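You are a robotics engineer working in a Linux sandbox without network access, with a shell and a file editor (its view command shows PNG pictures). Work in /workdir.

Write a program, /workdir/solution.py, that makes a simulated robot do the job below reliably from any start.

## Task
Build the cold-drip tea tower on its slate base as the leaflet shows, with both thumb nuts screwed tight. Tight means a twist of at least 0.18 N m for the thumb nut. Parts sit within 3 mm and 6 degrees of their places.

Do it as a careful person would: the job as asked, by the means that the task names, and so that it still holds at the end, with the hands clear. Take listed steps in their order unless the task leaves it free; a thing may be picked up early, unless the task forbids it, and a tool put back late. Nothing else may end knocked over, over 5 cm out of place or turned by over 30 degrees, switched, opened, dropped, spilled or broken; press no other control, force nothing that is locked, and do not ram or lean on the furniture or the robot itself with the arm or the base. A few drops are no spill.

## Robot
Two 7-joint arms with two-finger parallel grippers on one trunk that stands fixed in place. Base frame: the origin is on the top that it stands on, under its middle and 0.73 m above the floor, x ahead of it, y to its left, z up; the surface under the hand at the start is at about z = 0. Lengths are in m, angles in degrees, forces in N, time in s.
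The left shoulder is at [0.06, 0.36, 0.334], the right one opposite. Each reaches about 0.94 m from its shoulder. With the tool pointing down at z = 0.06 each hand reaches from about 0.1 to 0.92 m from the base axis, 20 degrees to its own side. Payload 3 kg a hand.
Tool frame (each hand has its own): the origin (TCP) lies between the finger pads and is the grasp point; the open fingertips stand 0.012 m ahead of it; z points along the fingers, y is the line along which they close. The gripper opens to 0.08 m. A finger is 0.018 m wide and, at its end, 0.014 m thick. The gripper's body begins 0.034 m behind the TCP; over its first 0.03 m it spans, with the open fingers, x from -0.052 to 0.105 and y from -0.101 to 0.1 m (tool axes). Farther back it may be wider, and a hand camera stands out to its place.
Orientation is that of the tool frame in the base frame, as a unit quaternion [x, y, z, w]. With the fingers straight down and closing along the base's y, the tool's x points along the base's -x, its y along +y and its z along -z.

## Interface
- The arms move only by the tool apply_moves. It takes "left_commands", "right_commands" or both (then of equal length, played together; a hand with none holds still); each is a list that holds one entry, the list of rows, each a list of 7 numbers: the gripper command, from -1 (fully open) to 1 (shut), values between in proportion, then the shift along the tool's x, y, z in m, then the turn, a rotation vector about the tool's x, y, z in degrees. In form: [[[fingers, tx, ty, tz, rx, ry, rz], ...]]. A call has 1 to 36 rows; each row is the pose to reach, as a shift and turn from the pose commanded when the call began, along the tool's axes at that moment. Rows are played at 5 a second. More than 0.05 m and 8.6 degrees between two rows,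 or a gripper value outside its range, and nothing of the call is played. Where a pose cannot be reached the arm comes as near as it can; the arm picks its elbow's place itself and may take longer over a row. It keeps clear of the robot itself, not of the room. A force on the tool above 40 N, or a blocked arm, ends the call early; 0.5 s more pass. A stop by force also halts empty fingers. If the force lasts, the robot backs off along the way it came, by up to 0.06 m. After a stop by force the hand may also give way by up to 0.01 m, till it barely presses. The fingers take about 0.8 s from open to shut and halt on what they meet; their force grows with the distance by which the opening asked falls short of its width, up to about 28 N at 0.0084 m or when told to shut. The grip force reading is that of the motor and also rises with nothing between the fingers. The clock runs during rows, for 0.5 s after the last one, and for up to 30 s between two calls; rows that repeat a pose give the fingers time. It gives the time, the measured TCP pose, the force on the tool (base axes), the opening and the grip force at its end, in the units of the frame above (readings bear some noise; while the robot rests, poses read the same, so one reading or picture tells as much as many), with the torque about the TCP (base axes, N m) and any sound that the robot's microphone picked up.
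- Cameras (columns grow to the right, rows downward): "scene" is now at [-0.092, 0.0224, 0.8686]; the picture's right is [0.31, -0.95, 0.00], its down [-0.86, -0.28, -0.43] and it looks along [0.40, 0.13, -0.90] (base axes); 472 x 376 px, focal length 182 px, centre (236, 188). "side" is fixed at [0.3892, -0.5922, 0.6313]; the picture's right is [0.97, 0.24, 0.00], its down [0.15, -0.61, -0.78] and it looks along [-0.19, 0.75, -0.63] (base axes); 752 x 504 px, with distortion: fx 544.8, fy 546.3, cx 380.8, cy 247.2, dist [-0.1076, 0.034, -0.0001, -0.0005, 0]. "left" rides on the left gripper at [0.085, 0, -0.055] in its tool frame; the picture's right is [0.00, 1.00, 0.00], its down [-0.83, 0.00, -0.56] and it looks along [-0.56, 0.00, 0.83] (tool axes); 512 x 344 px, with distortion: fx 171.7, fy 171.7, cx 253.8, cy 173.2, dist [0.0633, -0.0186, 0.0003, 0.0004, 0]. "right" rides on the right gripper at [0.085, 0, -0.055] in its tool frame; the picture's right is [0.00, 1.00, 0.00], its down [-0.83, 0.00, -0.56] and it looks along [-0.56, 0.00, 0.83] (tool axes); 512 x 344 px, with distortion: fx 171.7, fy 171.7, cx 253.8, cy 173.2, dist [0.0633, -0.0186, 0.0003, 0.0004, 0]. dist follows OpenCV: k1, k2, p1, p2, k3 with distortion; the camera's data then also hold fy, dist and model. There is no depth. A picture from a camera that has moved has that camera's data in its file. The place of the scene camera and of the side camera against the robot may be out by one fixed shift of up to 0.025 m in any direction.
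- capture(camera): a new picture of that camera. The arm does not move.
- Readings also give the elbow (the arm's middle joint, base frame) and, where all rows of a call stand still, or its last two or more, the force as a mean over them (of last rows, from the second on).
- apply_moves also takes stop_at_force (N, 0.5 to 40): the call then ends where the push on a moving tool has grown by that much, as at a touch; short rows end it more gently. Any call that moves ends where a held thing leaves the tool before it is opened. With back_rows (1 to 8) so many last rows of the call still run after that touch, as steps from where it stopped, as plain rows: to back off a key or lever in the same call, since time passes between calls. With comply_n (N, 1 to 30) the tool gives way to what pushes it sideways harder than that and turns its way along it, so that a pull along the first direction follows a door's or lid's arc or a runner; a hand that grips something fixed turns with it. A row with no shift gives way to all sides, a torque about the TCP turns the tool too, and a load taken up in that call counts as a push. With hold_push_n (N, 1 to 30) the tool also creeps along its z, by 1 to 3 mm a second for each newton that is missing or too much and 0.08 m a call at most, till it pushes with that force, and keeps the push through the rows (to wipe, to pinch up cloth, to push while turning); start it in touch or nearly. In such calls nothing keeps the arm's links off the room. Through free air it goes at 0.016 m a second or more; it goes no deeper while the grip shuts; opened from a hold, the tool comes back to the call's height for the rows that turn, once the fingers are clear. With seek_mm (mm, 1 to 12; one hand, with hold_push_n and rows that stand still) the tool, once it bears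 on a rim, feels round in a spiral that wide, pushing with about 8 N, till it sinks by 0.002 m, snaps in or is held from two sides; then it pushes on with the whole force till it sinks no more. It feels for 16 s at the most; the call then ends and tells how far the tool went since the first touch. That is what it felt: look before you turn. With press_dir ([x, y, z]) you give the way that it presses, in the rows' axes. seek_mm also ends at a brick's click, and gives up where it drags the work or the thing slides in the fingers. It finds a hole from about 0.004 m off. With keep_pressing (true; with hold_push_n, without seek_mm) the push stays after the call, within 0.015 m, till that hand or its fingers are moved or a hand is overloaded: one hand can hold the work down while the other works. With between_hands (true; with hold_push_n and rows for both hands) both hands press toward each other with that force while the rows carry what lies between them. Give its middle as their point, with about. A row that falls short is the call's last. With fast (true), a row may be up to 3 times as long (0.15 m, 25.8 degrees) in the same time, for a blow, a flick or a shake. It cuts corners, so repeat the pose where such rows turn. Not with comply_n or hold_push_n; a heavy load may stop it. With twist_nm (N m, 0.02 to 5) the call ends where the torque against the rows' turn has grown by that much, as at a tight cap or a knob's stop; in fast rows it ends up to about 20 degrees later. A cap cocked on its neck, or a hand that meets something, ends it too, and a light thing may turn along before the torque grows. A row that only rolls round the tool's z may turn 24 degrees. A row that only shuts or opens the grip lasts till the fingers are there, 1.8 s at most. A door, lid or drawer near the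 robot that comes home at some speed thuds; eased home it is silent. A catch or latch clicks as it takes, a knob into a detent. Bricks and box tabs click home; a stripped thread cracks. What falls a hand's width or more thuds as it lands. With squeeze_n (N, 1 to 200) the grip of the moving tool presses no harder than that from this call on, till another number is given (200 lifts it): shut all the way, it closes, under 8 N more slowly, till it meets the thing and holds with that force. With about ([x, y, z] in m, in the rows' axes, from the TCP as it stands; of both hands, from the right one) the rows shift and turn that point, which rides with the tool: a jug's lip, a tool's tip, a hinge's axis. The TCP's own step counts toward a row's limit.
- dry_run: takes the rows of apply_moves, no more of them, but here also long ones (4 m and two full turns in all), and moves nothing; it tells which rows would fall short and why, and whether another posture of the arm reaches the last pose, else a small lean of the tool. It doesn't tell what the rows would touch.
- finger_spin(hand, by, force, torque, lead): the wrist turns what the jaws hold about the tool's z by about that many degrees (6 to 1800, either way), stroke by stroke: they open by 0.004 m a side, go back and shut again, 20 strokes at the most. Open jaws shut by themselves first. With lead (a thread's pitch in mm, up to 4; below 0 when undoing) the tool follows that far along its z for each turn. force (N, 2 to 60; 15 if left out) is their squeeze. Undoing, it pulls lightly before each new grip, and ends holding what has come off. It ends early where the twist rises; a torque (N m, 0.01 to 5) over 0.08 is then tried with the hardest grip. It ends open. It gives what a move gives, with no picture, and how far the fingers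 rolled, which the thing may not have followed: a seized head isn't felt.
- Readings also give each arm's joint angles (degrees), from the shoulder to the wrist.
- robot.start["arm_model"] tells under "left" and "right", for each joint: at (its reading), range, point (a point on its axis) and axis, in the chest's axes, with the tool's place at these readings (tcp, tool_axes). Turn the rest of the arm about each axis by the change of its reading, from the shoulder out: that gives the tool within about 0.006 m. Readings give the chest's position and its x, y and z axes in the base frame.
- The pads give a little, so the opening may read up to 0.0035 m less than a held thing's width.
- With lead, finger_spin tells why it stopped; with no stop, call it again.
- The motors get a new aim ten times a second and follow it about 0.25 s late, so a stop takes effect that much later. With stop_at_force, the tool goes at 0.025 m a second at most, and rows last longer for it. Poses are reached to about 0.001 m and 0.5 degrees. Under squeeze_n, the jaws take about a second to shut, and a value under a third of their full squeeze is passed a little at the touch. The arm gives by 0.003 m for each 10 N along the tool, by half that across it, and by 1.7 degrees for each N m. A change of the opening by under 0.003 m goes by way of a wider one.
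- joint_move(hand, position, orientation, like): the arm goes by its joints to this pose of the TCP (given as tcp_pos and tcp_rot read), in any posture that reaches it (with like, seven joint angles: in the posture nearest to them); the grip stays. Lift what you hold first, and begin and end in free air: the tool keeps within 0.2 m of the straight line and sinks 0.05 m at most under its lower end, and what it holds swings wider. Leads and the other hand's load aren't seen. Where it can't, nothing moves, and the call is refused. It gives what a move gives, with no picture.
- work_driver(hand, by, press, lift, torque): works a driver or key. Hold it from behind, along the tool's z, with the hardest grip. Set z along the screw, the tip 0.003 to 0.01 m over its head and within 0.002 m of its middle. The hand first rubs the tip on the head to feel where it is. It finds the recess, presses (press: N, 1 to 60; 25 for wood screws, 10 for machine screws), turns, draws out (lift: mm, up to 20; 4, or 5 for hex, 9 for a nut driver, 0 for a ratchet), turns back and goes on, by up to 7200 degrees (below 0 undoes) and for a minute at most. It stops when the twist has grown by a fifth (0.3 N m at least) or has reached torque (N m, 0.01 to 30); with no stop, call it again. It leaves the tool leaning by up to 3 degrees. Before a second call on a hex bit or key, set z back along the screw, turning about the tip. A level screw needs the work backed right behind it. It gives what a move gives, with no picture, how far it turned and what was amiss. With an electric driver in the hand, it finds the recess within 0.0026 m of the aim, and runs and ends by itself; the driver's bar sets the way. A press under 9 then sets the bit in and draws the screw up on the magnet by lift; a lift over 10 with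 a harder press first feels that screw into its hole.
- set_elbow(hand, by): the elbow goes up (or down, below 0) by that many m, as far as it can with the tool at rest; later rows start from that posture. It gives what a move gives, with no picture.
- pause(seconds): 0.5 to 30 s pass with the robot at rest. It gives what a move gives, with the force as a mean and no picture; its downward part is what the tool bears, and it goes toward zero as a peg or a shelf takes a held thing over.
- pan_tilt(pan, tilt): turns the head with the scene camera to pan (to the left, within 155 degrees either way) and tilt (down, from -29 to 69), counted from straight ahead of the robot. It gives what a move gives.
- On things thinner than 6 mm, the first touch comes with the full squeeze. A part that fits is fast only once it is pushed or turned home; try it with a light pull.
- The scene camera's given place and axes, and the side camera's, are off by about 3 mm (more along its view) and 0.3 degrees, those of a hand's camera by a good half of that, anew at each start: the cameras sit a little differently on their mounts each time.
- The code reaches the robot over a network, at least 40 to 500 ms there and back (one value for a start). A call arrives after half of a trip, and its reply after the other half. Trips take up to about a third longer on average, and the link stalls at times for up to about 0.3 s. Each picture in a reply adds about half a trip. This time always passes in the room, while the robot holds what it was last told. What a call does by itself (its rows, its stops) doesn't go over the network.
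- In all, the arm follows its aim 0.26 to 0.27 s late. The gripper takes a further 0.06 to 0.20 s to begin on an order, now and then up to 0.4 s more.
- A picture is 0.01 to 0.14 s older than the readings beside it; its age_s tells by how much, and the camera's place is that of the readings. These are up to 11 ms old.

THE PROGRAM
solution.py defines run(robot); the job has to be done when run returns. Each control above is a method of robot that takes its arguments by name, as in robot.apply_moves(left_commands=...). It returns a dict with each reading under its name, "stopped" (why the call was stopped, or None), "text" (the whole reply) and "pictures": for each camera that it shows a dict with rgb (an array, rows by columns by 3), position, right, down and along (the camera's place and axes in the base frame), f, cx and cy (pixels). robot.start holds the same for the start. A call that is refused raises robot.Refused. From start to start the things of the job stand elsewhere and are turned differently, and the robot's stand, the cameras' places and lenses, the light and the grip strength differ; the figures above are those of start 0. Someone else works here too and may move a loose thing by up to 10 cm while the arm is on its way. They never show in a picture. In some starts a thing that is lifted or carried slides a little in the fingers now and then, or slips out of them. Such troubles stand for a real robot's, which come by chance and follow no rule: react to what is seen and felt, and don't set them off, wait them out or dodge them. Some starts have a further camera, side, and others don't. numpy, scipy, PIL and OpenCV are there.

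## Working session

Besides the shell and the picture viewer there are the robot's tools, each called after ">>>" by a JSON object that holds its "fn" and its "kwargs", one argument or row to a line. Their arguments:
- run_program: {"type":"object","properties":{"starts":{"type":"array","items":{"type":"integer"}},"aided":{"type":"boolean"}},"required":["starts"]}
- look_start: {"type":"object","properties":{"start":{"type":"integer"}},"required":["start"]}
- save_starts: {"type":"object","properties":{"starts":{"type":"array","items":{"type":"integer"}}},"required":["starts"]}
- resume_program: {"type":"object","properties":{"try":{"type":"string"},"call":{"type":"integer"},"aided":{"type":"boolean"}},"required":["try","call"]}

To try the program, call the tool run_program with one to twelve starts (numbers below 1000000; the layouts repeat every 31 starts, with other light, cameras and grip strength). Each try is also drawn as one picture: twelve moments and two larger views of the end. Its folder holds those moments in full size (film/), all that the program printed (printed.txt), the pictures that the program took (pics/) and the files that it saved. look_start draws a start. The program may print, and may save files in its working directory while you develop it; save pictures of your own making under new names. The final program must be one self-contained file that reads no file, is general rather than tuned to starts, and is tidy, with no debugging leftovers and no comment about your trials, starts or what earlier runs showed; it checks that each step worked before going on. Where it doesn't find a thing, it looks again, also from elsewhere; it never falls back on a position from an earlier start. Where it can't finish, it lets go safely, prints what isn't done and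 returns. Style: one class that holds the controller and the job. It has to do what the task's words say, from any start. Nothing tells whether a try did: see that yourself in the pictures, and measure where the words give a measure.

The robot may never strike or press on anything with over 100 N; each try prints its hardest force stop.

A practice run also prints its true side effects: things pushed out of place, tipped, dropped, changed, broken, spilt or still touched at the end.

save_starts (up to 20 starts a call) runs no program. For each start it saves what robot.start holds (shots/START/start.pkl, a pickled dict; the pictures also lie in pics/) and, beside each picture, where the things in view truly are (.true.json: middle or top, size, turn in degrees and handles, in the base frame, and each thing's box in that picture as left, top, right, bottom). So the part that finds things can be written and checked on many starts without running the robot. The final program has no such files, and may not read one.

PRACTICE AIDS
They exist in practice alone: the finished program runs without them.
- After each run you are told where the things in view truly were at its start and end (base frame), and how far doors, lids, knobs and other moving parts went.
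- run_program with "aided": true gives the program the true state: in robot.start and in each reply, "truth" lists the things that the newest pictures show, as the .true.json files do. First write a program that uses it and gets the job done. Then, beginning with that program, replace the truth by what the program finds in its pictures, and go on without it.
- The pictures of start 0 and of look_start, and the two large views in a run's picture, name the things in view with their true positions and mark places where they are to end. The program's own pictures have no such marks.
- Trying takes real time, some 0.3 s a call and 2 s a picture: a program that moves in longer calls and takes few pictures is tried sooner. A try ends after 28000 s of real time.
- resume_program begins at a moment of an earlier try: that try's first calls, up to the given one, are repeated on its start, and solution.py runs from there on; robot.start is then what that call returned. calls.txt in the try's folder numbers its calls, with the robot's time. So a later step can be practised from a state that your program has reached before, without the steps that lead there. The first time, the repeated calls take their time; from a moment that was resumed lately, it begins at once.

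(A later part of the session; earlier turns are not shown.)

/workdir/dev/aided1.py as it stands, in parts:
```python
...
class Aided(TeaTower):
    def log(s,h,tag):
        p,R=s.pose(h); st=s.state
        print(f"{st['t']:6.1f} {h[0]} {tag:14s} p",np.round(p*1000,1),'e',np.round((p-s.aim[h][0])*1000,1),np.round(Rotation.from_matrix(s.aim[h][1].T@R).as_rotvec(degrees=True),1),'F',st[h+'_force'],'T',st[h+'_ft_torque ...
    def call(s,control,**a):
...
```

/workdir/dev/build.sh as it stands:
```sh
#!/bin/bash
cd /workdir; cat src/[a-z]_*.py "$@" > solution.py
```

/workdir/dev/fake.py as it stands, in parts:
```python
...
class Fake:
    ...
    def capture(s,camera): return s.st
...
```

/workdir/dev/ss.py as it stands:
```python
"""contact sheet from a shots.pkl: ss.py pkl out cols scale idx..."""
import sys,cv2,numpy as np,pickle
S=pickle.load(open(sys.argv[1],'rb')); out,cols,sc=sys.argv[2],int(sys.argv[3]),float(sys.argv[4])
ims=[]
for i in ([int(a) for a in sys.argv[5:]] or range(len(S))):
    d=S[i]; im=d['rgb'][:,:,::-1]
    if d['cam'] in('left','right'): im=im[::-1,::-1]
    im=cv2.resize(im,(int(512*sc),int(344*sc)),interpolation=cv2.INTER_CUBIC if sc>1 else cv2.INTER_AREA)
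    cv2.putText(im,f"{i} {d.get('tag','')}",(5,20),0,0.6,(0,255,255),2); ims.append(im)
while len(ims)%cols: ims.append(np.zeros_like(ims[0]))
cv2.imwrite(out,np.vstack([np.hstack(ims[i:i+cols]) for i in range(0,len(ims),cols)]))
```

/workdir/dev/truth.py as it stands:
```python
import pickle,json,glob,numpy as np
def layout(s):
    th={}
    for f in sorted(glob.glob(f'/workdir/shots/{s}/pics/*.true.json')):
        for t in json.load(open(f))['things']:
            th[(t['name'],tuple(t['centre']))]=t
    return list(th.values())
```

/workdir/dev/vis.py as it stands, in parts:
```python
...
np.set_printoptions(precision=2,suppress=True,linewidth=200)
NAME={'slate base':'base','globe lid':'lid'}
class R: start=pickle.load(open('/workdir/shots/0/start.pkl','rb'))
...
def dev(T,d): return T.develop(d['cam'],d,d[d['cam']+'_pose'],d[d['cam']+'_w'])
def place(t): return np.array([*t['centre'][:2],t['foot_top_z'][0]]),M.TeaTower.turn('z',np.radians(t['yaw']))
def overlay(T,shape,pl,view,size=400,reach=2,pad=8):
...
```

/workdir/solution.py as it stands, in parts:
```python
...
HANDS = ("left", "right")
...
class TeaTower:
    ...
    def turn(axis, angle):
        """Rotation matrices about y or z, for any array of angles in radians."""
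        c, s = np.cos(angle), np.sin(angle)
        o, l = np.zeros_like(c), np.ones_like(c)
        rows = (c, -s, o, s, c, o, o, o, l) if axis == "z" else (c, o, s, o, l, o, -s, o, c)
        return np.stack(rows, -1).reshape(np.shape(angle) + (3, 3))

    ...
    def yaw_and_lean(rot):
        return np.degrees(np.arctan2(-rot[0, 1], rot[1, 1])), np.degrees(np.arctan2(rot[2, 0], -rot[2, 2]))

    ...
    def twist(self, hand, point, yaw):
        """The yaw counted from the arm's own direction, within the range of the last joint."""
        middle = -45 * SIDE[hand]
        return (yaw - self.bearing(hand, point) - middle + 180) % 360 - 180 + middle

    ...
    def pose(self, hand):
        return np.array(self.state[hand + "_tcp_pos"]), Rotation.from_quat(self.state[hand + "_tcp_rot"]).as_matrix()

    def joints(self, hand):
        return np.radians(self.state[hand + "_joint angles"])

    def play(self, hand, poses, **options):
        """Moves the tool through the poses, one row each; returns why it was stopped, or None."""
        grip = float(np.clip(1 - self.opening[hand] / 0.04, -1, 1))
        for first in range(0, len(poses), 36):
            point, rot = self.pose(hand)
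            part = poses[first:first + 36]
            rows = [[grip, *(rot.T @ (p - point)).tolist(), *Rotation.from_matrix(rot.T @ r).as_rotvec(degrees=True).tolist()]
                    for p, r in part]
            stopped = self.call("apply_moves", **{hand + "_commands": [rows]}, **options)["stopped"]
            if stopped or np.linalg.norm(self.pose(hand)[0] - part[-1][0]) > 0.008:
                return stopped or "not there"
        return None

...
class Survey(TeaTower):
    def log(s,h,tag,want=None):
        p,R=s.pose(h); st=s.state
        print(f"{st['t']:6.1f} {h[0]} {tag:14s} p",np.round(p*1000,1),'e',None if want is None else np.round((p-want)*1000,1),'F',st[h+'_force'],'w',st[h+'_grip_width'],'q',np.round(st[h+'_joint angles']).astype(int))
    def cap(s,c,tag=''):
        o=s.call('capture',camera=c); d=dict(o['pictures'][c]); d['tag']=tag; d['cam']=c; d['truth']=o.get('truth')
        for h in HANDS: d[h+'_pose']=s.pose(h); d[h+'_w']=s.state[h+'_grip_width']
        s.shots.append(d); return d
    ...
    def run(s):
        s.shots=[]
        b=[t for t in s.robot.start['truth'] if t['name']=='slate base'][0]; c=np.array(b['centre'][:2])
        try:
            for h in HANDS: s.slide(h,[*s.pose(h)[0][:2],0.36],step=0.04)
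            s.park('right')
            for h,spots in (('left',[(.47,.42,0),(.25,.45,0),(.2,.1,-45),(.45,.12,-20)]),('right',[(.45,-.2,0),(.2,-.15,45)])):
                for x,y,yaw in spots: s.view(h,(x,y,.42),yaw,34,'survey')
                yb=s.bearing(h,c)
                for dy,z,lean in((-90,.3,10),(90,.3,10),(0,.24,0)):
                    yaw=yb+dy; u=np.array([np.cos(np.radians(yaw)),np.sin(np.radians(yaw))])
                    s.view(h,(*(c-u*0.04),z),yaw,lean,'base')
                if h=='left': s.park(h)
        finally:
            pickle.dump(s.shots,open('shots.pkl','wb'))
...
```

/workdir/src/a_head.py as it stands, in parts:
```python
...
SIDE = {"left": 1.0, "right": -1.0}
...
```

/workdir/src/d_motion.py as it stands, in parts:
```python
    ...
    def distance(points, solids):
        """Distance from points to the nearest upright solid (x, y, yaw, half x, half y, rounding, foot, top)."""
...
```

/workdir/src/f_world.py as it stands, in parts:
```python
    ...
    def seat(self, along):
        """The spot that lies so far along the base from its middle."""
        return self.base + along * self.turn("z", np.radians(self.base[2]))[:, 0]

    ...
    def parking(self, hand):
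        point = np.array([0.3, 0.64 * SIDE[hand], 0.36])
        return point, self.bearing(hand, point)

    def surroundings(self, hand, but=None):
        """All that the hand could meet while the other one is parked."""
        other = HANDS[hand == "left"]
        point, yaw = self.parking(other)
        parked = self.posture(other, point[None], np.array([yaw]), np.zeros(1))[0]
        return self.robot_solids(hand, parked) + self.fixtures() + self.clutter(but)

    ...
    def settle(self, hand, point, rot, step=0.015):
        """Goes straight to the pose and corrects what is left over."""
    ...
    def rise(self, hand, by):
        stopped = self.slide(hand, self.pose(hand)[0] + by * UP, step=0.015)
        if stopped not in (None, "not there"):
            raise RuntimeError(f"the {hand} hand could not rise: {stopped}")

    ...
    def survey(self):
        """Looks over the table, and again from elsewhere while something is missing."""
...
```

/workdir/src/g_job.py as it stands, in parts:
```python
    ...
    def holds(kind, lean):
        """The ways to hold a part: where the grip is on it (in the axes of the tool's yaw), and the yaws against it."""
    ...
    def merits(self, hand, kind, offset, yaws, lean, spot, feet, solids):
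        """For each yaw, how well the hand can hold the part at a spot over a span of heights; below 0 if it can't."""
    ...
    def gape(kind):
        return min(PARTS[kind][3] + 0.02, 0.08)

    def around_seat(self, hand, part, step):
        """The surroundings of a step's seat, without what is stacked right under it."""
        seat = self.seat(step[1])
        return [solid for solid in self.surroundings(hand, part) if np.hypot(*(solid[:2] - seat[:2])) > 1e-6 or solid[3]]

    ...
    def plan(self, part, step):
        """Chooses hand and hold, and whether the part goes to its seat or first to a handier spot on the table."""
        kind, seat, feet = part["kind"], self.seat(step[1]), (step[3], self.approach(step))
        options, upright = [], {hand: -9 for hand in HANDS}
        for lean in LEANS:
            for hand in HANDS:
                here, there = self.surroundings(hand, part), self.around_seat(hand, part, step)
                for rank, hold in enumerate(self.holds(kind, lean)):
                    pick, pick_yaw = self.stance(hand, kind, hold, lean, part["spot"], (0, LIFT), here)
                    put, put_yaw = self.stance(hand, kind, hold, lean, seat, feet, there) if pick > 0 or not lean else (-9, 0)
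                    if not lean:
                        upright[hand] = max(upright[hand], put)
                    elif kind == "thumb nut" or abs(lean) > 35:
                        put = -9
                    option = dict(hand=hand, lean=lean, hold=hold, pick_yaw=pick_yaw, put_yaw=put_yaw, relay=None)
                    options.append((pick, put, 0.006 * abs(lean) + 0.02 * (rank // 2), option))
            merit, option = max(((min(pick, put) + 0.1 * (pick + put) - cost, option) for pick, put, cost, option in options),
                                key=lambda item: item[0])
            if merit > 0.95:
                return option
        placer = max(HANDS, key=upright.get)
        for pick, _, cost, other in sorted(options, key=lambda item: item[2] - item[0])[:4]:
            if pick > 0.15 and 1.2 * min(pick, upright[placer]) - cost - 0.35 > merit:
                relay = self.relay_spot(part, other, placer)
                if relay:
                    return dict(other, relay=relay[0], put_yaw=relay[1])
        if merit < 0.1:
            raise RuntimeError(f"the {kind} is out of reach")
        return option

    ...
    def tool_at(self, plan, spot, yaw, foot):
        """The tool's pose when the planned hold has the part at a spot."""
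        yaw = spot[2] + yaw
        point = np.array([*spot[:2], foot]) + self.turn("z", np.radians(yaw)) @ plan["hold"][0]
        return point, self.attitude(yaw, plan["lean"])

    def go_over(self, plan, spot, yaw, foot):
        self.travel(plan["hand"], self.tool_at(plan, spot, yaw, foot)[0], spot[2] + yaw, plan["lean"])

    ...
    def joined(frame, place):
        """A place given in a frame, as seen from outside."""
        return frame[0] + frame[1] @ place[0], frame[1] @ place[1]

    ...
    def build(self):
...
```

View /workdir/tmp/a.png

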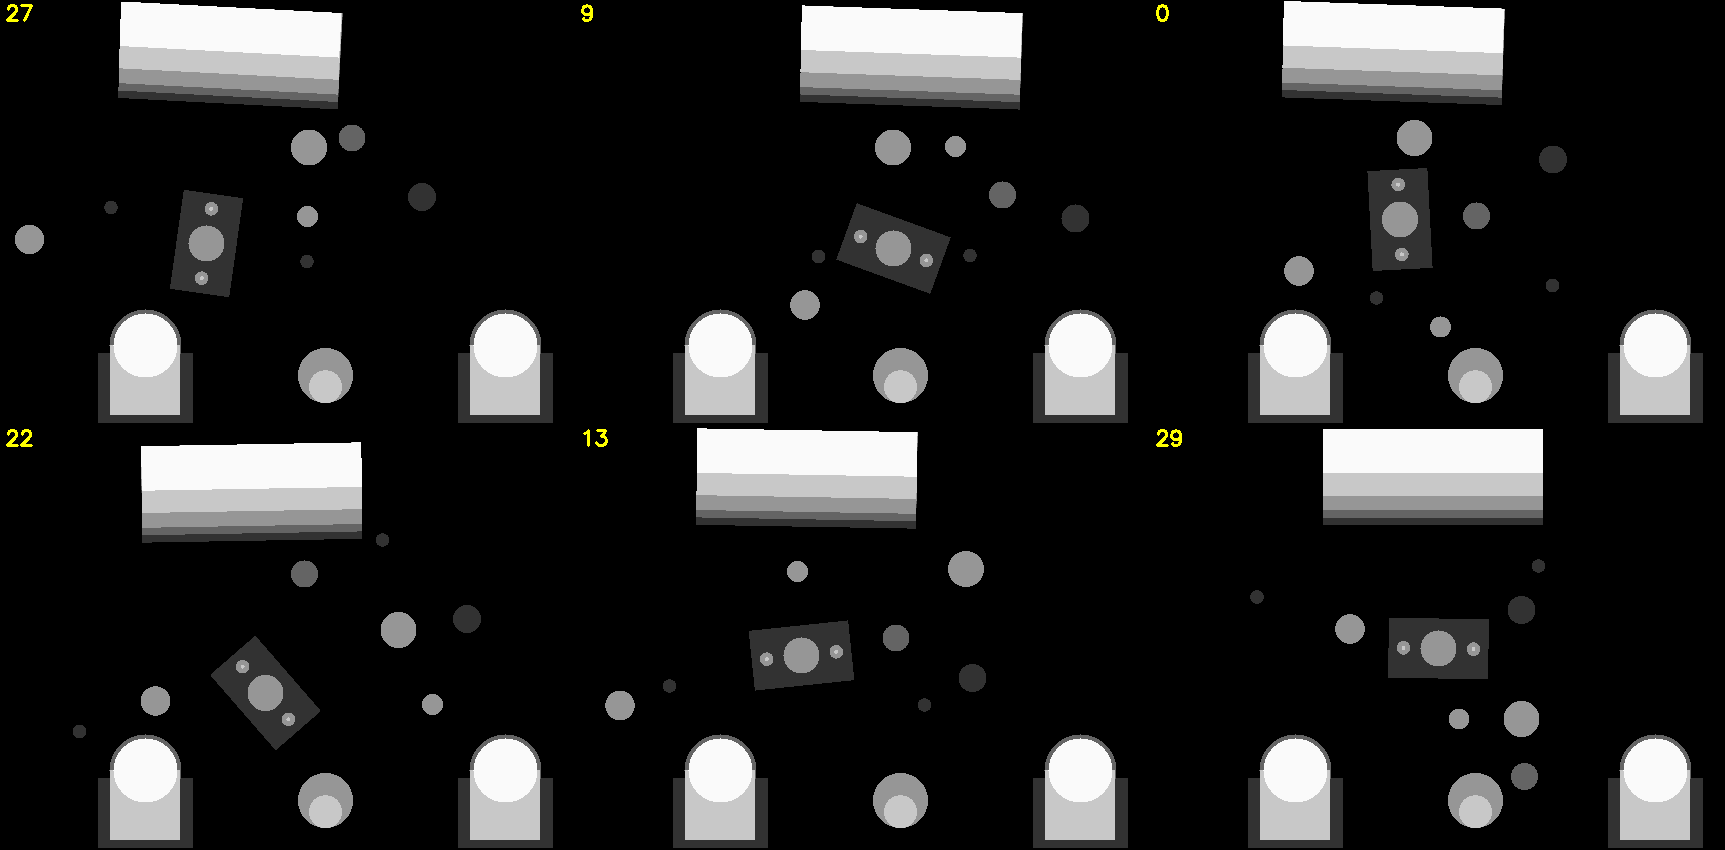

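```bash
cd /workdir && ls runs/006_start11/pics | head -8; cat runs/006_start11/pics/$(ls runs/006_start11/pics | grep json | head -1); head -12 runs/006_start11/calls.txt; df -h /workdir | tail -1; du -sh runs
python - <<'E'
s=open('src/f_world.py').read()
s=s.replace("point = np.array([0.3, 0.64 * SIDE[hand], 0.36])","point = np.array([-0.05, 0.78 * SIDE[hand], 0.36])")
open('src/f_world.py','w').write(s)
s=open('src/g_job.py').read()
s=s.replace("""        seat = self.seat(step[1])
        return [solid for solid in self.surroundings(hand, part) if np.hypot(*(solid[:2] - seat[:2])) > 1e-6 or solid[3]]""","""        seat = self.seat(step[1])[:2]
        return [solid for solid in self.surroundings(hand, part) if self.distance(np.array([*seat, solid[7]]), [solid]) > 0]""")
open('src/g_job.py','w').write(s)
E
export OMP_NUM_THREADS=1 OPENBLAS_NUM_THREADS=1; (python tmp/plan.py $(seq 0 15) > tmp/p1.txt 2>&1 & python tmp/plan.py $(seq 16 30) > tmp/p2.txt 2>&1; wait); cat tmp/p1.txt tmp/p2.txt
```

```text
000_left.json
000_left.png
000_right.json
000_right.png
000_scene.json
000_scene.png
000_side.json
000_side.png
{"position": [0.3936, -0.074, 0.3096], "right": [-0.0023, 1.0, 0.0005], "down": [0.8273, 0.0016, 0.5617], "along": [0.5617, 0.0018, -0.8274], "f": 171.7, "cx": 253.8, "cy": 173.2, "fy": 171.7, "dist": [0.0633, -0.0186, 0.0003, 0.0004, 0], "model": "radial", "age_s": 0.105}1 2.8 s apply_moves
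2 3.8 s set_elbow
3 8.1 s apply_moves
4 8.3 s capture
5 9.9 s apply_moves
6 10.1 s capture
7 11.7 s apply_moves
8 11.9 s capture
9 13.9 s apply_moves
10 15.4 s apply_moves
11 17.1 s pause
12 17.3 s capture
/dev/vda        252G  1.9G   80G   3% /
355M	runs
0 cara:l-15 pill:r pill:r yoke:r nut:r nut:l cham:l55(1.0)>r filt:r25 valv:r glob:r lid:r 4s
1 cara:r-15 pill:r pill:l15[0.9] yoke:l45>r nut:r(0.6) nut:l>r cham:r filt:r15(1.0) valv:l[0.9] glob:l lid:r 7s
2 cara:l55(0.8)>l pill:r pill:r25 yoke:r nut:r nut:r cham:r filt:l valv:r glob:l lid:l 3s
3 cara:l35>r pill:l(0.8) pill:r yoke:l15 nut:l nut:r cham:r filt:r valv:r glob:r lid:l 3s
4 cara:r pill:l pill:r15 yoke:r nut:l nut:r-15>l cham:r15 filt:l valv:l glob:l lid:l 3s
5 cara:l-25(0.7)[0.8] pill:r35 pill:r yoke:r nut:l25>r nut:r cham:l15 filt:r(0.9) valv:r(0.9) glob:r lid:r 5s
6 cara:r pill:r pill:l yoke:r nut:l nut:r-25>l cham:r-15 filt:l valv:r15 glob:l lid:l15 4s
7 cara:l pill:r15 pill:l yoke:r nut:r nut:l-15>l cham:l55(0.6)>l filt:l valv:l glob:l lid:l-15 4s
8 cara:r pill:l pill:l(0.8) yoke:r nut:l nut:l55(0.7)>r cham:r15 filt:r valv:l glob:r lid:l 4s
9 cara:r-15 pill:r pill:l15 yoke:l nut:r35>r nut:l cham:r filt:r valv:l glob:l lid:l 4s
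10 cara:l55>r pill:l pill:r25 yoke:r nut:l nut:r cham:r45(1.0)>r filt:l15 valv:r glob:l lid:l 5s
11 cara:l pill:l pill:r15 yoke:l nut:l nut:l cham:r15 filt:l valv:l glob:l lid:r15 2s
12 cara:r(0.8) pill:l pill:l-15 yoke:r nut:l15(0.6)>l nut:r cham:r filt:r valv:l glob:r lid:l 3s
13 cara:r-15 pill:r15 pill:r yoke:l25 nut:l45>r nut:l>r cham:l35 filt:r valv:r glob:r lid:l15 6s
14 cara:l55>r pill:r pill:r25 yoke:r nut:r(1.0) nut:l>r cham:r filt:l15 valv:r-15 glob:r lid:r 5s
15 cara:r pill:r pill:r15 yoke:l nut:r15>r nut:l45>r cham:l55>r filt:r-25 valv:r glob:l lid:r 6s
16 cara:r-25[1.0] pill:r pill:r15 yoke:l nut:r nut:l cham:r filt:l valv:l glob:r lid:l 3s
17 cara:r pill:r15(1.0) pill:r yoke:l[1.0] nut:r(0.8) nut:r cham:l55>r filt:r valv:l15 glob:l lid:l 4s
18 cara:r pill:r15 pill:r yoke:l nut:r nut:l25>r cham:l55>r filt:l valv:r glob:l lid:r 5s
19 cara:r pill:r-15 pill:l15 yoke:l nut:r nut:r15>r cham:l35 filt:l valv:l glob:r lid:r15 4s
20 cara:r-15 pill:r pill:l55(0.7)>r yoke:l[0.9] nut:r(0.6) nut:r cham:r-15 filt:l15 valv:l15 glob:r lid:r 5s
21 cara:r pill:l15 pill:r yoke:r nut:l nut:r-15>l cham:r filt:l valv:l35(0.5) glob:l lid:l 4s
22 cara:l45>r pill:r15 pill:r[0.9] yoke:r nut:l55(0.7)>r nut:r-15>r cham:r-35(0.4) filt:l15[0.9] valv:r glob:r(0.9) lid:l15 7s
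23 cara:r-15 pill:l pill:r yoke:r nut:r>l nut:r cham:r15 filt:l-15 valv:l glob:l lid:r 4s
24 cara:r pill:r pill:r yoke:r nut:r(0.6) nut:r55(0.6)>r cham:r15 filt:r valv:l[0.9] glob:r lid:l 5s
25 cara:r pill:r15 pill:l yoke:r nut:r nut:l55(0.7)>l cham:l15 filt:r valv:l glob:l lid:l 4s
26 cara:r pill:l55(0.4)>r pill:r yoke:l nut:r-25(0.7)>r nut:l-15>r cham:r filt:r valv:l glob:l(0.8) lid:r 6s
27 cara:l-35(0.5)[0.5] pill:r pill:l55>r-25 yoke:l35 nut:l25>r nut:r cham:l35 filt:r15 valv:r(0.9) glob:r15 lid:r15 7s
28 carafe:ABSENT pill:r pill:r yoke:l[0.9] nut:r nut:r cham:l15 filt:r15 valv:r glob:r lid:r 2s
29 cara:r-25[1.0] pill:r pill:r yoke:r nut:l(1.0)>r nut:r cham:r filt:r valv:l-15 glob:l lid:r 4s
30 cara:r-15 pill:r15 pill:r yoke:r nut:r35(0.8)>r nut:r cham:l45>r filt:r valv:l15 glob:r lid:r 4s
```

```bash
cd /workdir && cat > dev/harness.py <<'E'

import pickle, time, contextlib, traceback, base64
NAME = {'slate base': 'base', 'globe lid': 'lid'}
def mm(v): return np.round(np.array(v, float) * 1000, 1).tolist()
class Dev(TeaTower):
    KEEP = ('opening', 'load', 'mount', 'leaflet', 'base', 'loose', 'built', 'held')
    def __init__(s, robot):
        super().__init__(robot); s.shots = []; s.n = 0; s.marks = {}; s.tag = ''; s.f = open('log.txt', 'w', buffering=1)
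    def say(s, *a): print(f"{s.n:4d} {s.state['t']:6.1f}", *a, file=s.f)
    def call(s, control, **a):
        r = super().call(control, **a); s.n += 1
        if control in ('capture',): return r
        h = a.get('hand') or ('left' if 'left_commands' in a else 'right' if 'right_commands' in a else None)
        if h is None: s.say(control, a, r.get('left_mean force'), r.get('right_mean force')); return r
        st = s.state; p, R = s.pose(h); rows = a.get(h + '_commands', [[]])[0]
        opts = {k: v for k, v in a.items() if 'commands' not in k and k != 'hand'}
        extra = {k: v for k, v in r.items() if k not in s.robot.start and 'mean force' not in k and not k.startswith('stopped')}
        s.say('   ', h[0], control if not rows else f'{len(rows)}r', opts or '', 'p', mm(p), np.round(s.yaw_and_lean(R), 1).tolist(), 'F', st[h + '_force'], 'T', st[h + '_ft_torque'],
              'w', st[h + '_grip_width'], st[h + '_gripper_force'], 'q', np.round(st[h + '_joint angles']).astype(int).tolist(), (r['stopped'] or '')[:95], extra or '')
        return r
    def view(s, hand):
        v = super().view(hand); d = dict(s.state['pictures'][hand])
        who = [f.name for f in traceback.extract_stack()[-5:-1]]
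        d.update(cam=hand, tag=who[-1], who=who, truth=s.state.get('truth'), n=s.n, t=s.state['t'], step=len(s.built), rgb=cv2.imencode('.png', d['rgb'])[1],
                 belief=pickle.loads(pickle.dumps({k: getattr(s, k) for k in s.KEEP})))
        for h in HANDS: d[h + '_pose'] = s.pose(h); d[h + '_w'] = s.state[h + '_grip_width']
        s.say('PIC', len(s.shots), hand, d['tag']); s.shots.append(d); return v
    def true(s, kind, near):
        ts = [t for t in s.state.get('truth') or [] if NAME.get(t['name'], t['name']) == kind]
        return min(ts, key=lambda t: np.linalg.norm(np.array(t['centre'][:2]) - near[:2])) if ts else None
    def err(s, kind, spot):
        t = s.true(kind, spot)
        if t is None: return ''
        return f"err {mm(spot[:2] - t['centre'][:2])}" + (f" {(spot[2] - t['yaw'] + 90) % 180 - 90:.1f}" if kind in ('base', 'yoke') else '') + f" z {t['foot_top_z']} tilt {t['tilt']}"
    def find_base(s, views):
        super().find_base(views); s.say('BASE', np.round(s.base, 4).tolist(), s.err('base', s.base))
    def find(s, part, views):
        old = part['spot'].copy(); r = super().find(part, views); s.say('FIND', part['kind'], r, 'moved', mm(part['spot'][:2] - old[:2]), s.err(part['kind'], part['spot'])); return r
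    def take_stock(s, views):
        r = super().take_stock(views); s.say('STOCK missing', r, 'leaflet', s.leaflet, 'base', s.base, [(p['kind'], mm(p['spot'][:2])) for p in s.loose]); return r
    def calibrate(s, hand):
        super().calibrate(hand); s.say('CAL', hand, mm(s.mount[hand]), s.err('base', s.base))
    def mark(s, name):
        s.marks[s.n] = pickle.dumps({k: getattr(s, k) for k in s.KEEP}); s.say('MARK', name)
    def add(s, step):
        s.mark(f'===== {step}'); super().add(step)
    def screw(s, *a):
        s.mark('screw'); return super().screw(*a)
    def note(s, what, *a):
        if what == 'plan':
            p = a[2]; s.say('PLAN', p['hand'], 'lean', p['lean'], 'yaws', p['pick_yaw'], p['put_yaw'], 'relay', p['relay'], 'at', mm(a[1]['spot'][:2]))
        elif what == 'hold':
            k = s.held['part']['kind']; pl = s.joined(s.pose(s.held['hand']), s.held['place']); mid = pl[0] + pl[1][:, 2] * PARTS[k][1] / 2
            t = s.true(k, mid)
            s.say('HOLD', k, 'met %.2f' % a[0], 'change', mm(a[1][0]), np.round(Rotation.from_matrix(a[1][1]).as_rotvec(degrees=True), 1).tolist(),
                  t and f"err {mm(mid - t['centre'])} tilt {t['tilt']}")
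        elif what == 'placed':
            k, along, _, rest = s.built[-1]; t = s.true(k, s.seat(along)); b = s.true('base', s.base)
            if t and b:
                u = np.array([np.cos(np.radians(b['yaw'])), np.sin(np.radians(b['yaw']))]); u *= np.sign(u @ s.turn('z', np.radians(s.base[2]))[:2, 0])
                s.say('PLACED', k, mm(np.array(t['centre'][:2]) - b['centre'][:2] - along * u), t['foot_top_z'], 'tilt', t['tilt'], 'yaw', t['yaw'], b['yaw'])
        else: s.say(what.upper(), *[np.round(x, 4) if isinstance(x, (float, np.ndarray)) else x for x in a])
    def main(s): s.build()
def run(robot):
    np.set_printoptions(suppress=True, linewidth=200, precision=4)
    s = Main(robot); t0 = time.process_time()
    if STATE: s.__dict__.update(pickle.loads(base64.b64decode(STATE)))
    try: s.main()
    except Exception as e: s.say('EXC', traceback.format_exc()); print('EXC', repr(e))
    print('built', len(s.built), 'cpu', round(time.process_time() - t0))
    pickle.dump(s.shots, open('shots.pkl', 'wb')); pickle.dump(s.marks, open('marks.pkl', 'wb'))
STATE = None
Main = Dev
E
cat > dev/m_closeups.py <<'E'
class Main(Dev):
    def main(s):
        for hand in HANDS: s.rise(hand, max(0.36 - s.pose(hand)[0][2], 0))
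        s.survey()
        for hand in reversed(HANDS): s.calibrate(hand)
        todo=[]
        for part in s.loose:
            k=part['kind']; best=None
            for h in HANDS:
                off,yaws=s.holds(k,0)[0]; yaws=np.arange(0,360,30.)
                m=s.merits(h,k,off,yaws,0,part['spot'],(.03,.1),s.surroundings(h,part))
                if best is None or (m>.8).sum()>(best[1]>.8).sum(): best=(h,m)
            good=yaws[best[1]>.8]
            if len(good)>=3: todo.append((best[0],part,off,good[np.linspace(0,len(good),3,endpoint=False).astype(int)]))
        for h,part,off,yaws in sorted(todo,key=lambda t:t[0]):
            s.use(h); s.opening[h]=s.gape(part['kind']); plan=dict(hand=h,lean=0,hold=(off,None))
            for y in sorted(yaws,key=lambda y:s.twist(h,part['spot'],y)):
                y=y-part['spot'][2]
                s.go_over(plan,part['spot'],y,LIFT); s.find(part,[s.view(h)]); s.shots[-1]['tag']='look '+part['kind']
                s.settle(h,*s.tool_at(plan,part['spot'],y,.03)); s.find(part,[s.view(h)]); s.shots[-1]['tag']='near '+part['kind']
                s.rise(h,.07)
        for pan in (100,-100):
            s.robot.pan_tilt(pan=pan,tilt=35); s.robot.capture(camera='scene')
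E
cat > dev/data.py <<'E'
import pickle,glob,numpy as np,cv2
def load(f):
    S=pickle.load(open(f,'rb'))
    for d in S:
        if d['rgb'].ndim<3: d['rgb']=cv2.imdecode(d['rgb'],1)
    return S
def runs(pat): 
    for f in sorted(glob.glob(f'/workdir/runs/{pat}/shots.pkl')): yield f.split('/')[-2],load(f)
def things(S):
    th={}
    for d in S:
        for t in d['truth'] or []: th[(t['name'],tuple(t['centre']))]=t
    return list(th.values())
E
sed -i "s#^S=pickle.load(open(sys.argv\[1\],'rb'));#sys.path.insert(0,'/workdir/dev'); from data import load\nS=load(sys.argv[1]);#" dev/ss.py
dev/build.sh dev/harness.py dev/m_closeups.py; python -c "import ast;ast.parse(open('solution.py').read())"
```

```text
(no output)
```

>>> {"fn": "run_program", "kwargs": {
  "starts": [0,4,11,21,27,28],
  "aided": true
}}

```text
start 0: the program ran to its end; ended at 460 s after 217 calls; force stops 0; side effects: none; picture: runs/009_start0/film.png
truly, at the start (base frame, m): slate base middle [0.312, 0.151, 0.07], turned 3.0 degrees; carafe middle [0.395, 0.427, 0.04], turned 48.0 degrees; pillar middle [0.485, 0.234, 0.045], turned -172.0 degrees; pillar middle [0.32, -0.097, 0.045], turned 85.0 degrees; yoke middle [0.407, 0.312, 0.007], turned -3.0 degrees; leaf chamber middle [0.209, 0.353, 0.034], turned 102.0 degrees; filter middle [0.097, 0.07, 0.039], turned 20.0 degrees; drip valve middle [0.319, -0.002, 0.02], turned 145.0 degrees; water globe middle [0.475, 0.122, 0.037], turned -102.0 degrees; globe lid middle [0.432, -0.155, 0.014], turned 94.0 degrees; thumb nut middle [0.155, 0.198, 0.011], turned 64.0 degrees; thumb nut middle [0.18, -0.154, 0.011], turned -154.0 degrees; leaflet middle [0.645, 0.164, 0.133], turned -92.0 degrees
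truly, at the end (base frame, m): slate base middle [0.312, 0.151, 0.07], turned 3.0 degrees; carafe middle [0.395, 0.427, 0.04], turned 48.0 degrees; pillar middle [0.485, 0.234, 0.045], turned -172.0 degrees; pillar middle [0.32, -0.097, 0.045], turned 85.0 degrees; yoke middle [0.407, 0.312, 0.007], turned -3.0 degrees; leaf chamber middle [0.209, 0.353, 0.034], turned 102.0 degrees; filter middle [0.097, 0.07, 0.039], turned 20.0 degrees; drip valve middle [0.319, -0.002, 0.02], turned 145.0 degrees; water globe middle [0.475, 0.122, 0.037], turned -102.0 degrees; globe lid middle [0.432, -0.155, 0.014], turned 94.0 degrees; thumb nut middle [0.155, 0.198, 0.011], turned 64.0 degrees; thumb nut middle [0.18, -0.154, 0.011], turned -154.0 degrees; leaflet middle [0.645, 0.164, 0.133], turned -92.0 degrees
EXC RuntimeError('the right hand did not get through: no way')
built 0 cpu 23

start 4: the program ran to its end; ended at 593 s after 270 calls; force stops 0; side effects: none; picture: runs/009_start4/film.png
truly, at the start (base frame, m): slate base middle [0.235, -0.042, 0.07], turned -162.0 degrees; carafe middle [0.284, 0.195, 0.04], turned 60.0 degrees; pillar middle [0.152, 0.203, 0.045], turned -84.0 degrees; pillar middle [0.213, -0.172, 0.045], turned 152.0 degrees; yoke middle [0.475, 0.208, 0.007], turned -87.0 degrees; leaf chamber middle [0.319, 0.352, 0.034], turned 97.0 degrees; filter middle [0.43, -0.17, 0.039], turned 101.0 degrees; drip valve middle [0.37, -0.26, 0.02], turned 7.0 degrees; water globe middle [0.414, -0.061, 0.037], turned 96.0 degrees; globe lid middle [0.278, -0.278, 0.014], turned 162.0 degrees; thumb nut middle [0.429, 0.059, 0.011], turned -24.0 degrees; thumb nut middle [0.547, -0.278, 0.011], turned 107.0 degrees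; leaflet middle [0.639, -0.02, 0.133], turned -90.0 degrees
truly, at the end (base frame, m): slate base middle [0.235, -0.042, 0.07], turned -162.0 degrees; carafe middle [0.284, 0.195, 0.04], turned 60.0 degrees; pillar middle [0.152, 0.203, 0.045], turned -84.0 degrees; pillar middle [0.213, -0.172, 0.045], turned 152.0 degrees; yoke middle [0.475, 0.208, 0.007], turned -87.0 degrees; leaf chamber middle [0.319, 0.352, 0.034], turned 97.0 degrees; filter middle [0.43, -0.17, 0.039], turned 101.0 degrees; drip valve middle [0.37, -0.26, 0.02], turned 7.0 degrees; water globe middle [0.414, -0.061, 0.037], turned 96.0 degrees; globe lid middle [0.278, -0.278, 0.014], turned 162.0 degrees; thumb nut middle [0.429, 0.059, 0.011], turned -24.0 degrees; thumb nut middle [0.547, -0.278, 0.011], turned 107.0 degrees; leaflet middle [0.639, -0.02, 0.133], turned -90.0 degrees
built 0 cpu 22

start 11: the program ran to its end; ended at 167 s after 63 calls; force stops 0; side effects: none; picture: runs/009_start11/film.png
truly, at the start (base frame, m): slate base middle [0.325, -0.07, 0.07], turned -90.0 degrees; carafe middle [0.197, -0.171, 0.04], turned 108.0 degrees; pillar middle [0.316, 0.272, 0.045], turned 153.0 degrees; pillar middle [0.447, -0.197, 0.045], turned -86.0 degrees; yoke middle [0.473, 0.236, 0.007], turned -93.0 degrees; leaf chamber middle [0.112, 0.127, 0.034], turned -43.0 degrees; filter middle [0.298, -0.31, 0.039], turned -72.0 degrees; drip valve middle [0.073, -0.18, 0.02], turned -21.0 degrees; water globe middle [0.484, -0.061, 0.037], turned 88.0 degrees; globe lid middle [0.4, -0.404, 0.014], turned -143.0 degrees; thumb nut middle [0.442, 0.042, 0.011], turned 64.0 degrees; thumb nut middle [0.351, -0.221, 0.011], turned 53.0 degrees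; leaflet middle [0.643, -0.094, 0.133], turned -90.0 degrees
truly, at the end (base frame, m): slate base middle [0.325, -0.07, 0.07], turned -90.0 degrees; carafe middle [0.197, -0.171, 0.04], turned 108.0 degrees; pillar middle [0.316, 0.272, 0.045], turned 153.0 degrees; pillar middle [0.447, -0.197, 0.045], turned -86.0 degrees; yoke middle [0.473, 0.236, 0.007], turned -93.0 degrees; leaf chamber middle [0.112, 0.127, 0.034], turned -43.0 degrees; filter middle [0.298, -0.31, 0.039], turned -72.0 degrees; drip valve middle [0.073, -0.18, 0.02], turned -21.0 degrees; water globe middle [0.484, -0.061, 0.037], turned 88.0 degrees; globe lid middle [0.4, -0.404, 0.014], turned -143.0 degrees; thumb nut middle [0.442, 0.042, 0.011], turned 64.0 degrees; thumb nut middle [0.351, -0.221, 0.011], turned 53.0 degrees
EXC RuntimeError('the left hand was held up: not there')
built 0 cpu 16

start 21: the program ran to its end; ended at 461 s after 263 calls; force stops 0; side effects: none; picture: runs/009_start21/film.png
truly, at the start (base frame, m): slate base middle [0.237, -0.038, 0.07], turned -4.0 degrees; carafe middle [0.346, 0.32, 0.04], turned 3.0 degrees; pillar middle [0.331, 0.189, 0.045], turned 34.0 degrees; pillar middle [0.498, -0.355, 0.045], turned 30.0 degrees; yoke middle [0.461, 0.171, 0.007], turned -99.0 degrees; leaf chamber middle [0.185, 0.106, 0.034], turned 78.0 degrees; filter middle [0.417, -0.292, 0.039], turned 90.0 degrees; drip valve middle [0.174, -0.276, 0.02], turned -161.0 degrees; water globe middle [0.168, -0.182, 0.037], turned -102.0 degrees; globe lid middle [0.47, -0.022, 0.014], turned 171.0 degrees; thumb nut middle [0.264, 0.325, 0.011], turned -161.0 degrees; thumb nut middle [0.421, -0.162, 0.011], turned -151.0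 degrees; leaflet middle [0.633, 0.0, 0.133], turned -89.0 degrees
truly, at the end (base frame, m): slate base middle [0.237, -0.038, 0.07], turned -4.0 degrees; carafe middle [0.346, 0.32, 0.04], turned 3.0 degrees; pillar middle [0.331, 0.189, 0.045], turned 34.0 degrees; pillar middle [0.498, -0.355, 0.045], turned 30.0 degrees; yoke middle [0.461, 0.171, 0.007], turned -99.0 degrees; leaf chamber middle [0.185, 0.106, 0.034], turned 78.0 degrees; filter middle [0.417, -0.292, 0.039], turned 90.0 degrees; drip valve middle [0.174, -0.276, 0.02], turned -161.0 degrees; water globe middle [0.168, -0.182, 0.037], turned -102.0 degrees; globe lid middle [0.47, -0.022, 0.014], turned 171.0 degrees; thumb nut middle [0.264, 0.325, 0.011], turned -161.0 degrees; thumb nut middle [0.421, -0.162, 0.011], turned -151.0 degrees; leaflet middle [0.633, 0.0, 0.133], turned -89.0 degrees
built 0 cpu 20

start 27: the program ran to its end; ended at 83 s after 29 calls; force stops 0; side effects: none; picture: runs/009_start27/film.png
truly, at the start (base frame, m): slate base middle [0.264, 0.238, 0.07], turned 172.0 degrees; carafe middle [0.211, 0.5, 0.04], turned -94.0 degrees; pillar middle [0.214, 0.398, 0.045], turned 5.0 degrees; pillar middle [0.466, 0.197, 0.045], turned 65.0 degrees; yoke middle [0.417, 0.438, 0.007], turned -86.0 degrees; leaf chamber middle [0.272, 0.592, 0.034], turned 179.0 degrees; filter middle [0.318, 0.036, 0.039], turned -98.0 degrees; drip valve middle [0.475, -0.053, 0.02], turned 87.0 degrees; water globe middle [0.456, 0.033, 0.037], turned 81.0 degrees; globe lid middle [0.357, -0.193, 0.014], turned -150.0 degrees; thumb nut middle [0.336, 0.429, 0.011], turned -26.0 degrees; thumb nut middle [0.228, 0.037, 0.011], turned 73.0 degrees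; leaflet middle [0.64, 0.19, 0.133], turned -93.0 degrees
truly, at the end (base frame, m): slate base middle [0.264, 0.238, 0.07], turned 172.0 degrees; carafe middle [0.211, 0.5, 0.04], turned -94.0 degrees; pillar middle [0.214, 0.398, 0.045], turned 5.0 degrees; pillar middle [0.466, 0.197, 0.045], turned 65.0 degrees; yoke middle [0.417, 0.438, 0.007], turned -86.0 degrees; leaf chamber middle [0.272, 0.592, 0.034], turned 179.0 degrees; filter middle [0.318, 0.036, 0.039], turned -98.0 degrees; drip valve middle [0.475, -0.053, 0.02], turned 87.0 degrees; water globe middle [0.456, 0.033, 0.037], turned 81.0 degrees; globe lid middle [0.357, -0.193, 0.014], turned -150.0 degrees; thumb nut middle [0.336, 0.429, 0.011], turned -26.0 degrees; thumb nut middle [0.228, 0.037, 0.011], turned 73.0 degrees; leaflet middle [0.64, 0.19, 0.133], turned -93.0 degrees
EXC RuntimeError('the right hand did not get through: not there')
built 0 cpu 12

start 28: the program ran to its end; ended at 230 s after 108 calls; force stops 1, the hardest at 40 N; side effects: dt base is still touched; picture: runs/009_start28/film.png
truly, at the start (base frame, m): slate base middle [0.322, 0.175, 0.07], turned -89.0 degrees; pillar middle [0.192, 0.205, 0.045], turned 147.0 degrees; pillar middle [0.372, 0.348, 0.045], turned -179.0 degrees; yoke middle [0.474, 0.428, 0.007], turned -84.0 degrees; leaf chamber middle [0.36, 0.529, 0.034], turned -55.0 degrees; filter middle [0.129, 0.112, 0.039], turned -97.0 degrees; drip valve middle [0.462, 0.096, 0.02], turned 169.0 degrees; water globe middle [0.22, -0.004, 0.037], turned 59.0 degrees; globe lid middle [0.415, -0.045, 0.014], turned -76.0 degrees; thumb nut middle [0.437, 0.206, 0.011], turned 3.0 degrees; thumb nut middle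 [0.332, -0.052, 0.011], turned 14.0 degrees; leaflet middle [0.645, 0.165, 0.133], turned -89.0 degrees
truly, at the end (base frame, m): slate base middle [0.322, 0.175, 0.07], turned -89.0 degrees; pillar middle [0.192, 0.205, 0.045], turned 147.0 degrees; pillar middle [0.372, 0.348, 0.045], turned -179.0 degrees; yoke middle [0.474, 0.428, 0.007], turned -84.0 degrees; leaf chamber middle [0.36, 0.529, 0.034], turned -55.0 degrees; filter middle [0.129, 0.112, 0.039], turned -97.0 degrees; drip valve middle [0.462, 0.096, 0.02], turned 169.0 degrees; water globe middle [0.22, -0.004, 0.037], turned 59.0 degrees; globe lid middle [0.336, 0.007, 0.014], turned -78.0 degrees; thumb nut middle [0.437, 0.206, 0.011], turned 3.0 degrees; thumb nut middle [0.332, -0.052, 0.011], turned 14.0 degrees; leaflet middle [0.645, 0.165, 0.133], turned -89.0 degrees
EXC RuntimeError('the left hand was held up: stopped in row 4 (left hand): the force on the tool passed its limit at 40 N (the readings are from after the stop); the commanded pose is now the measured one')
built 0 cpu 14
```

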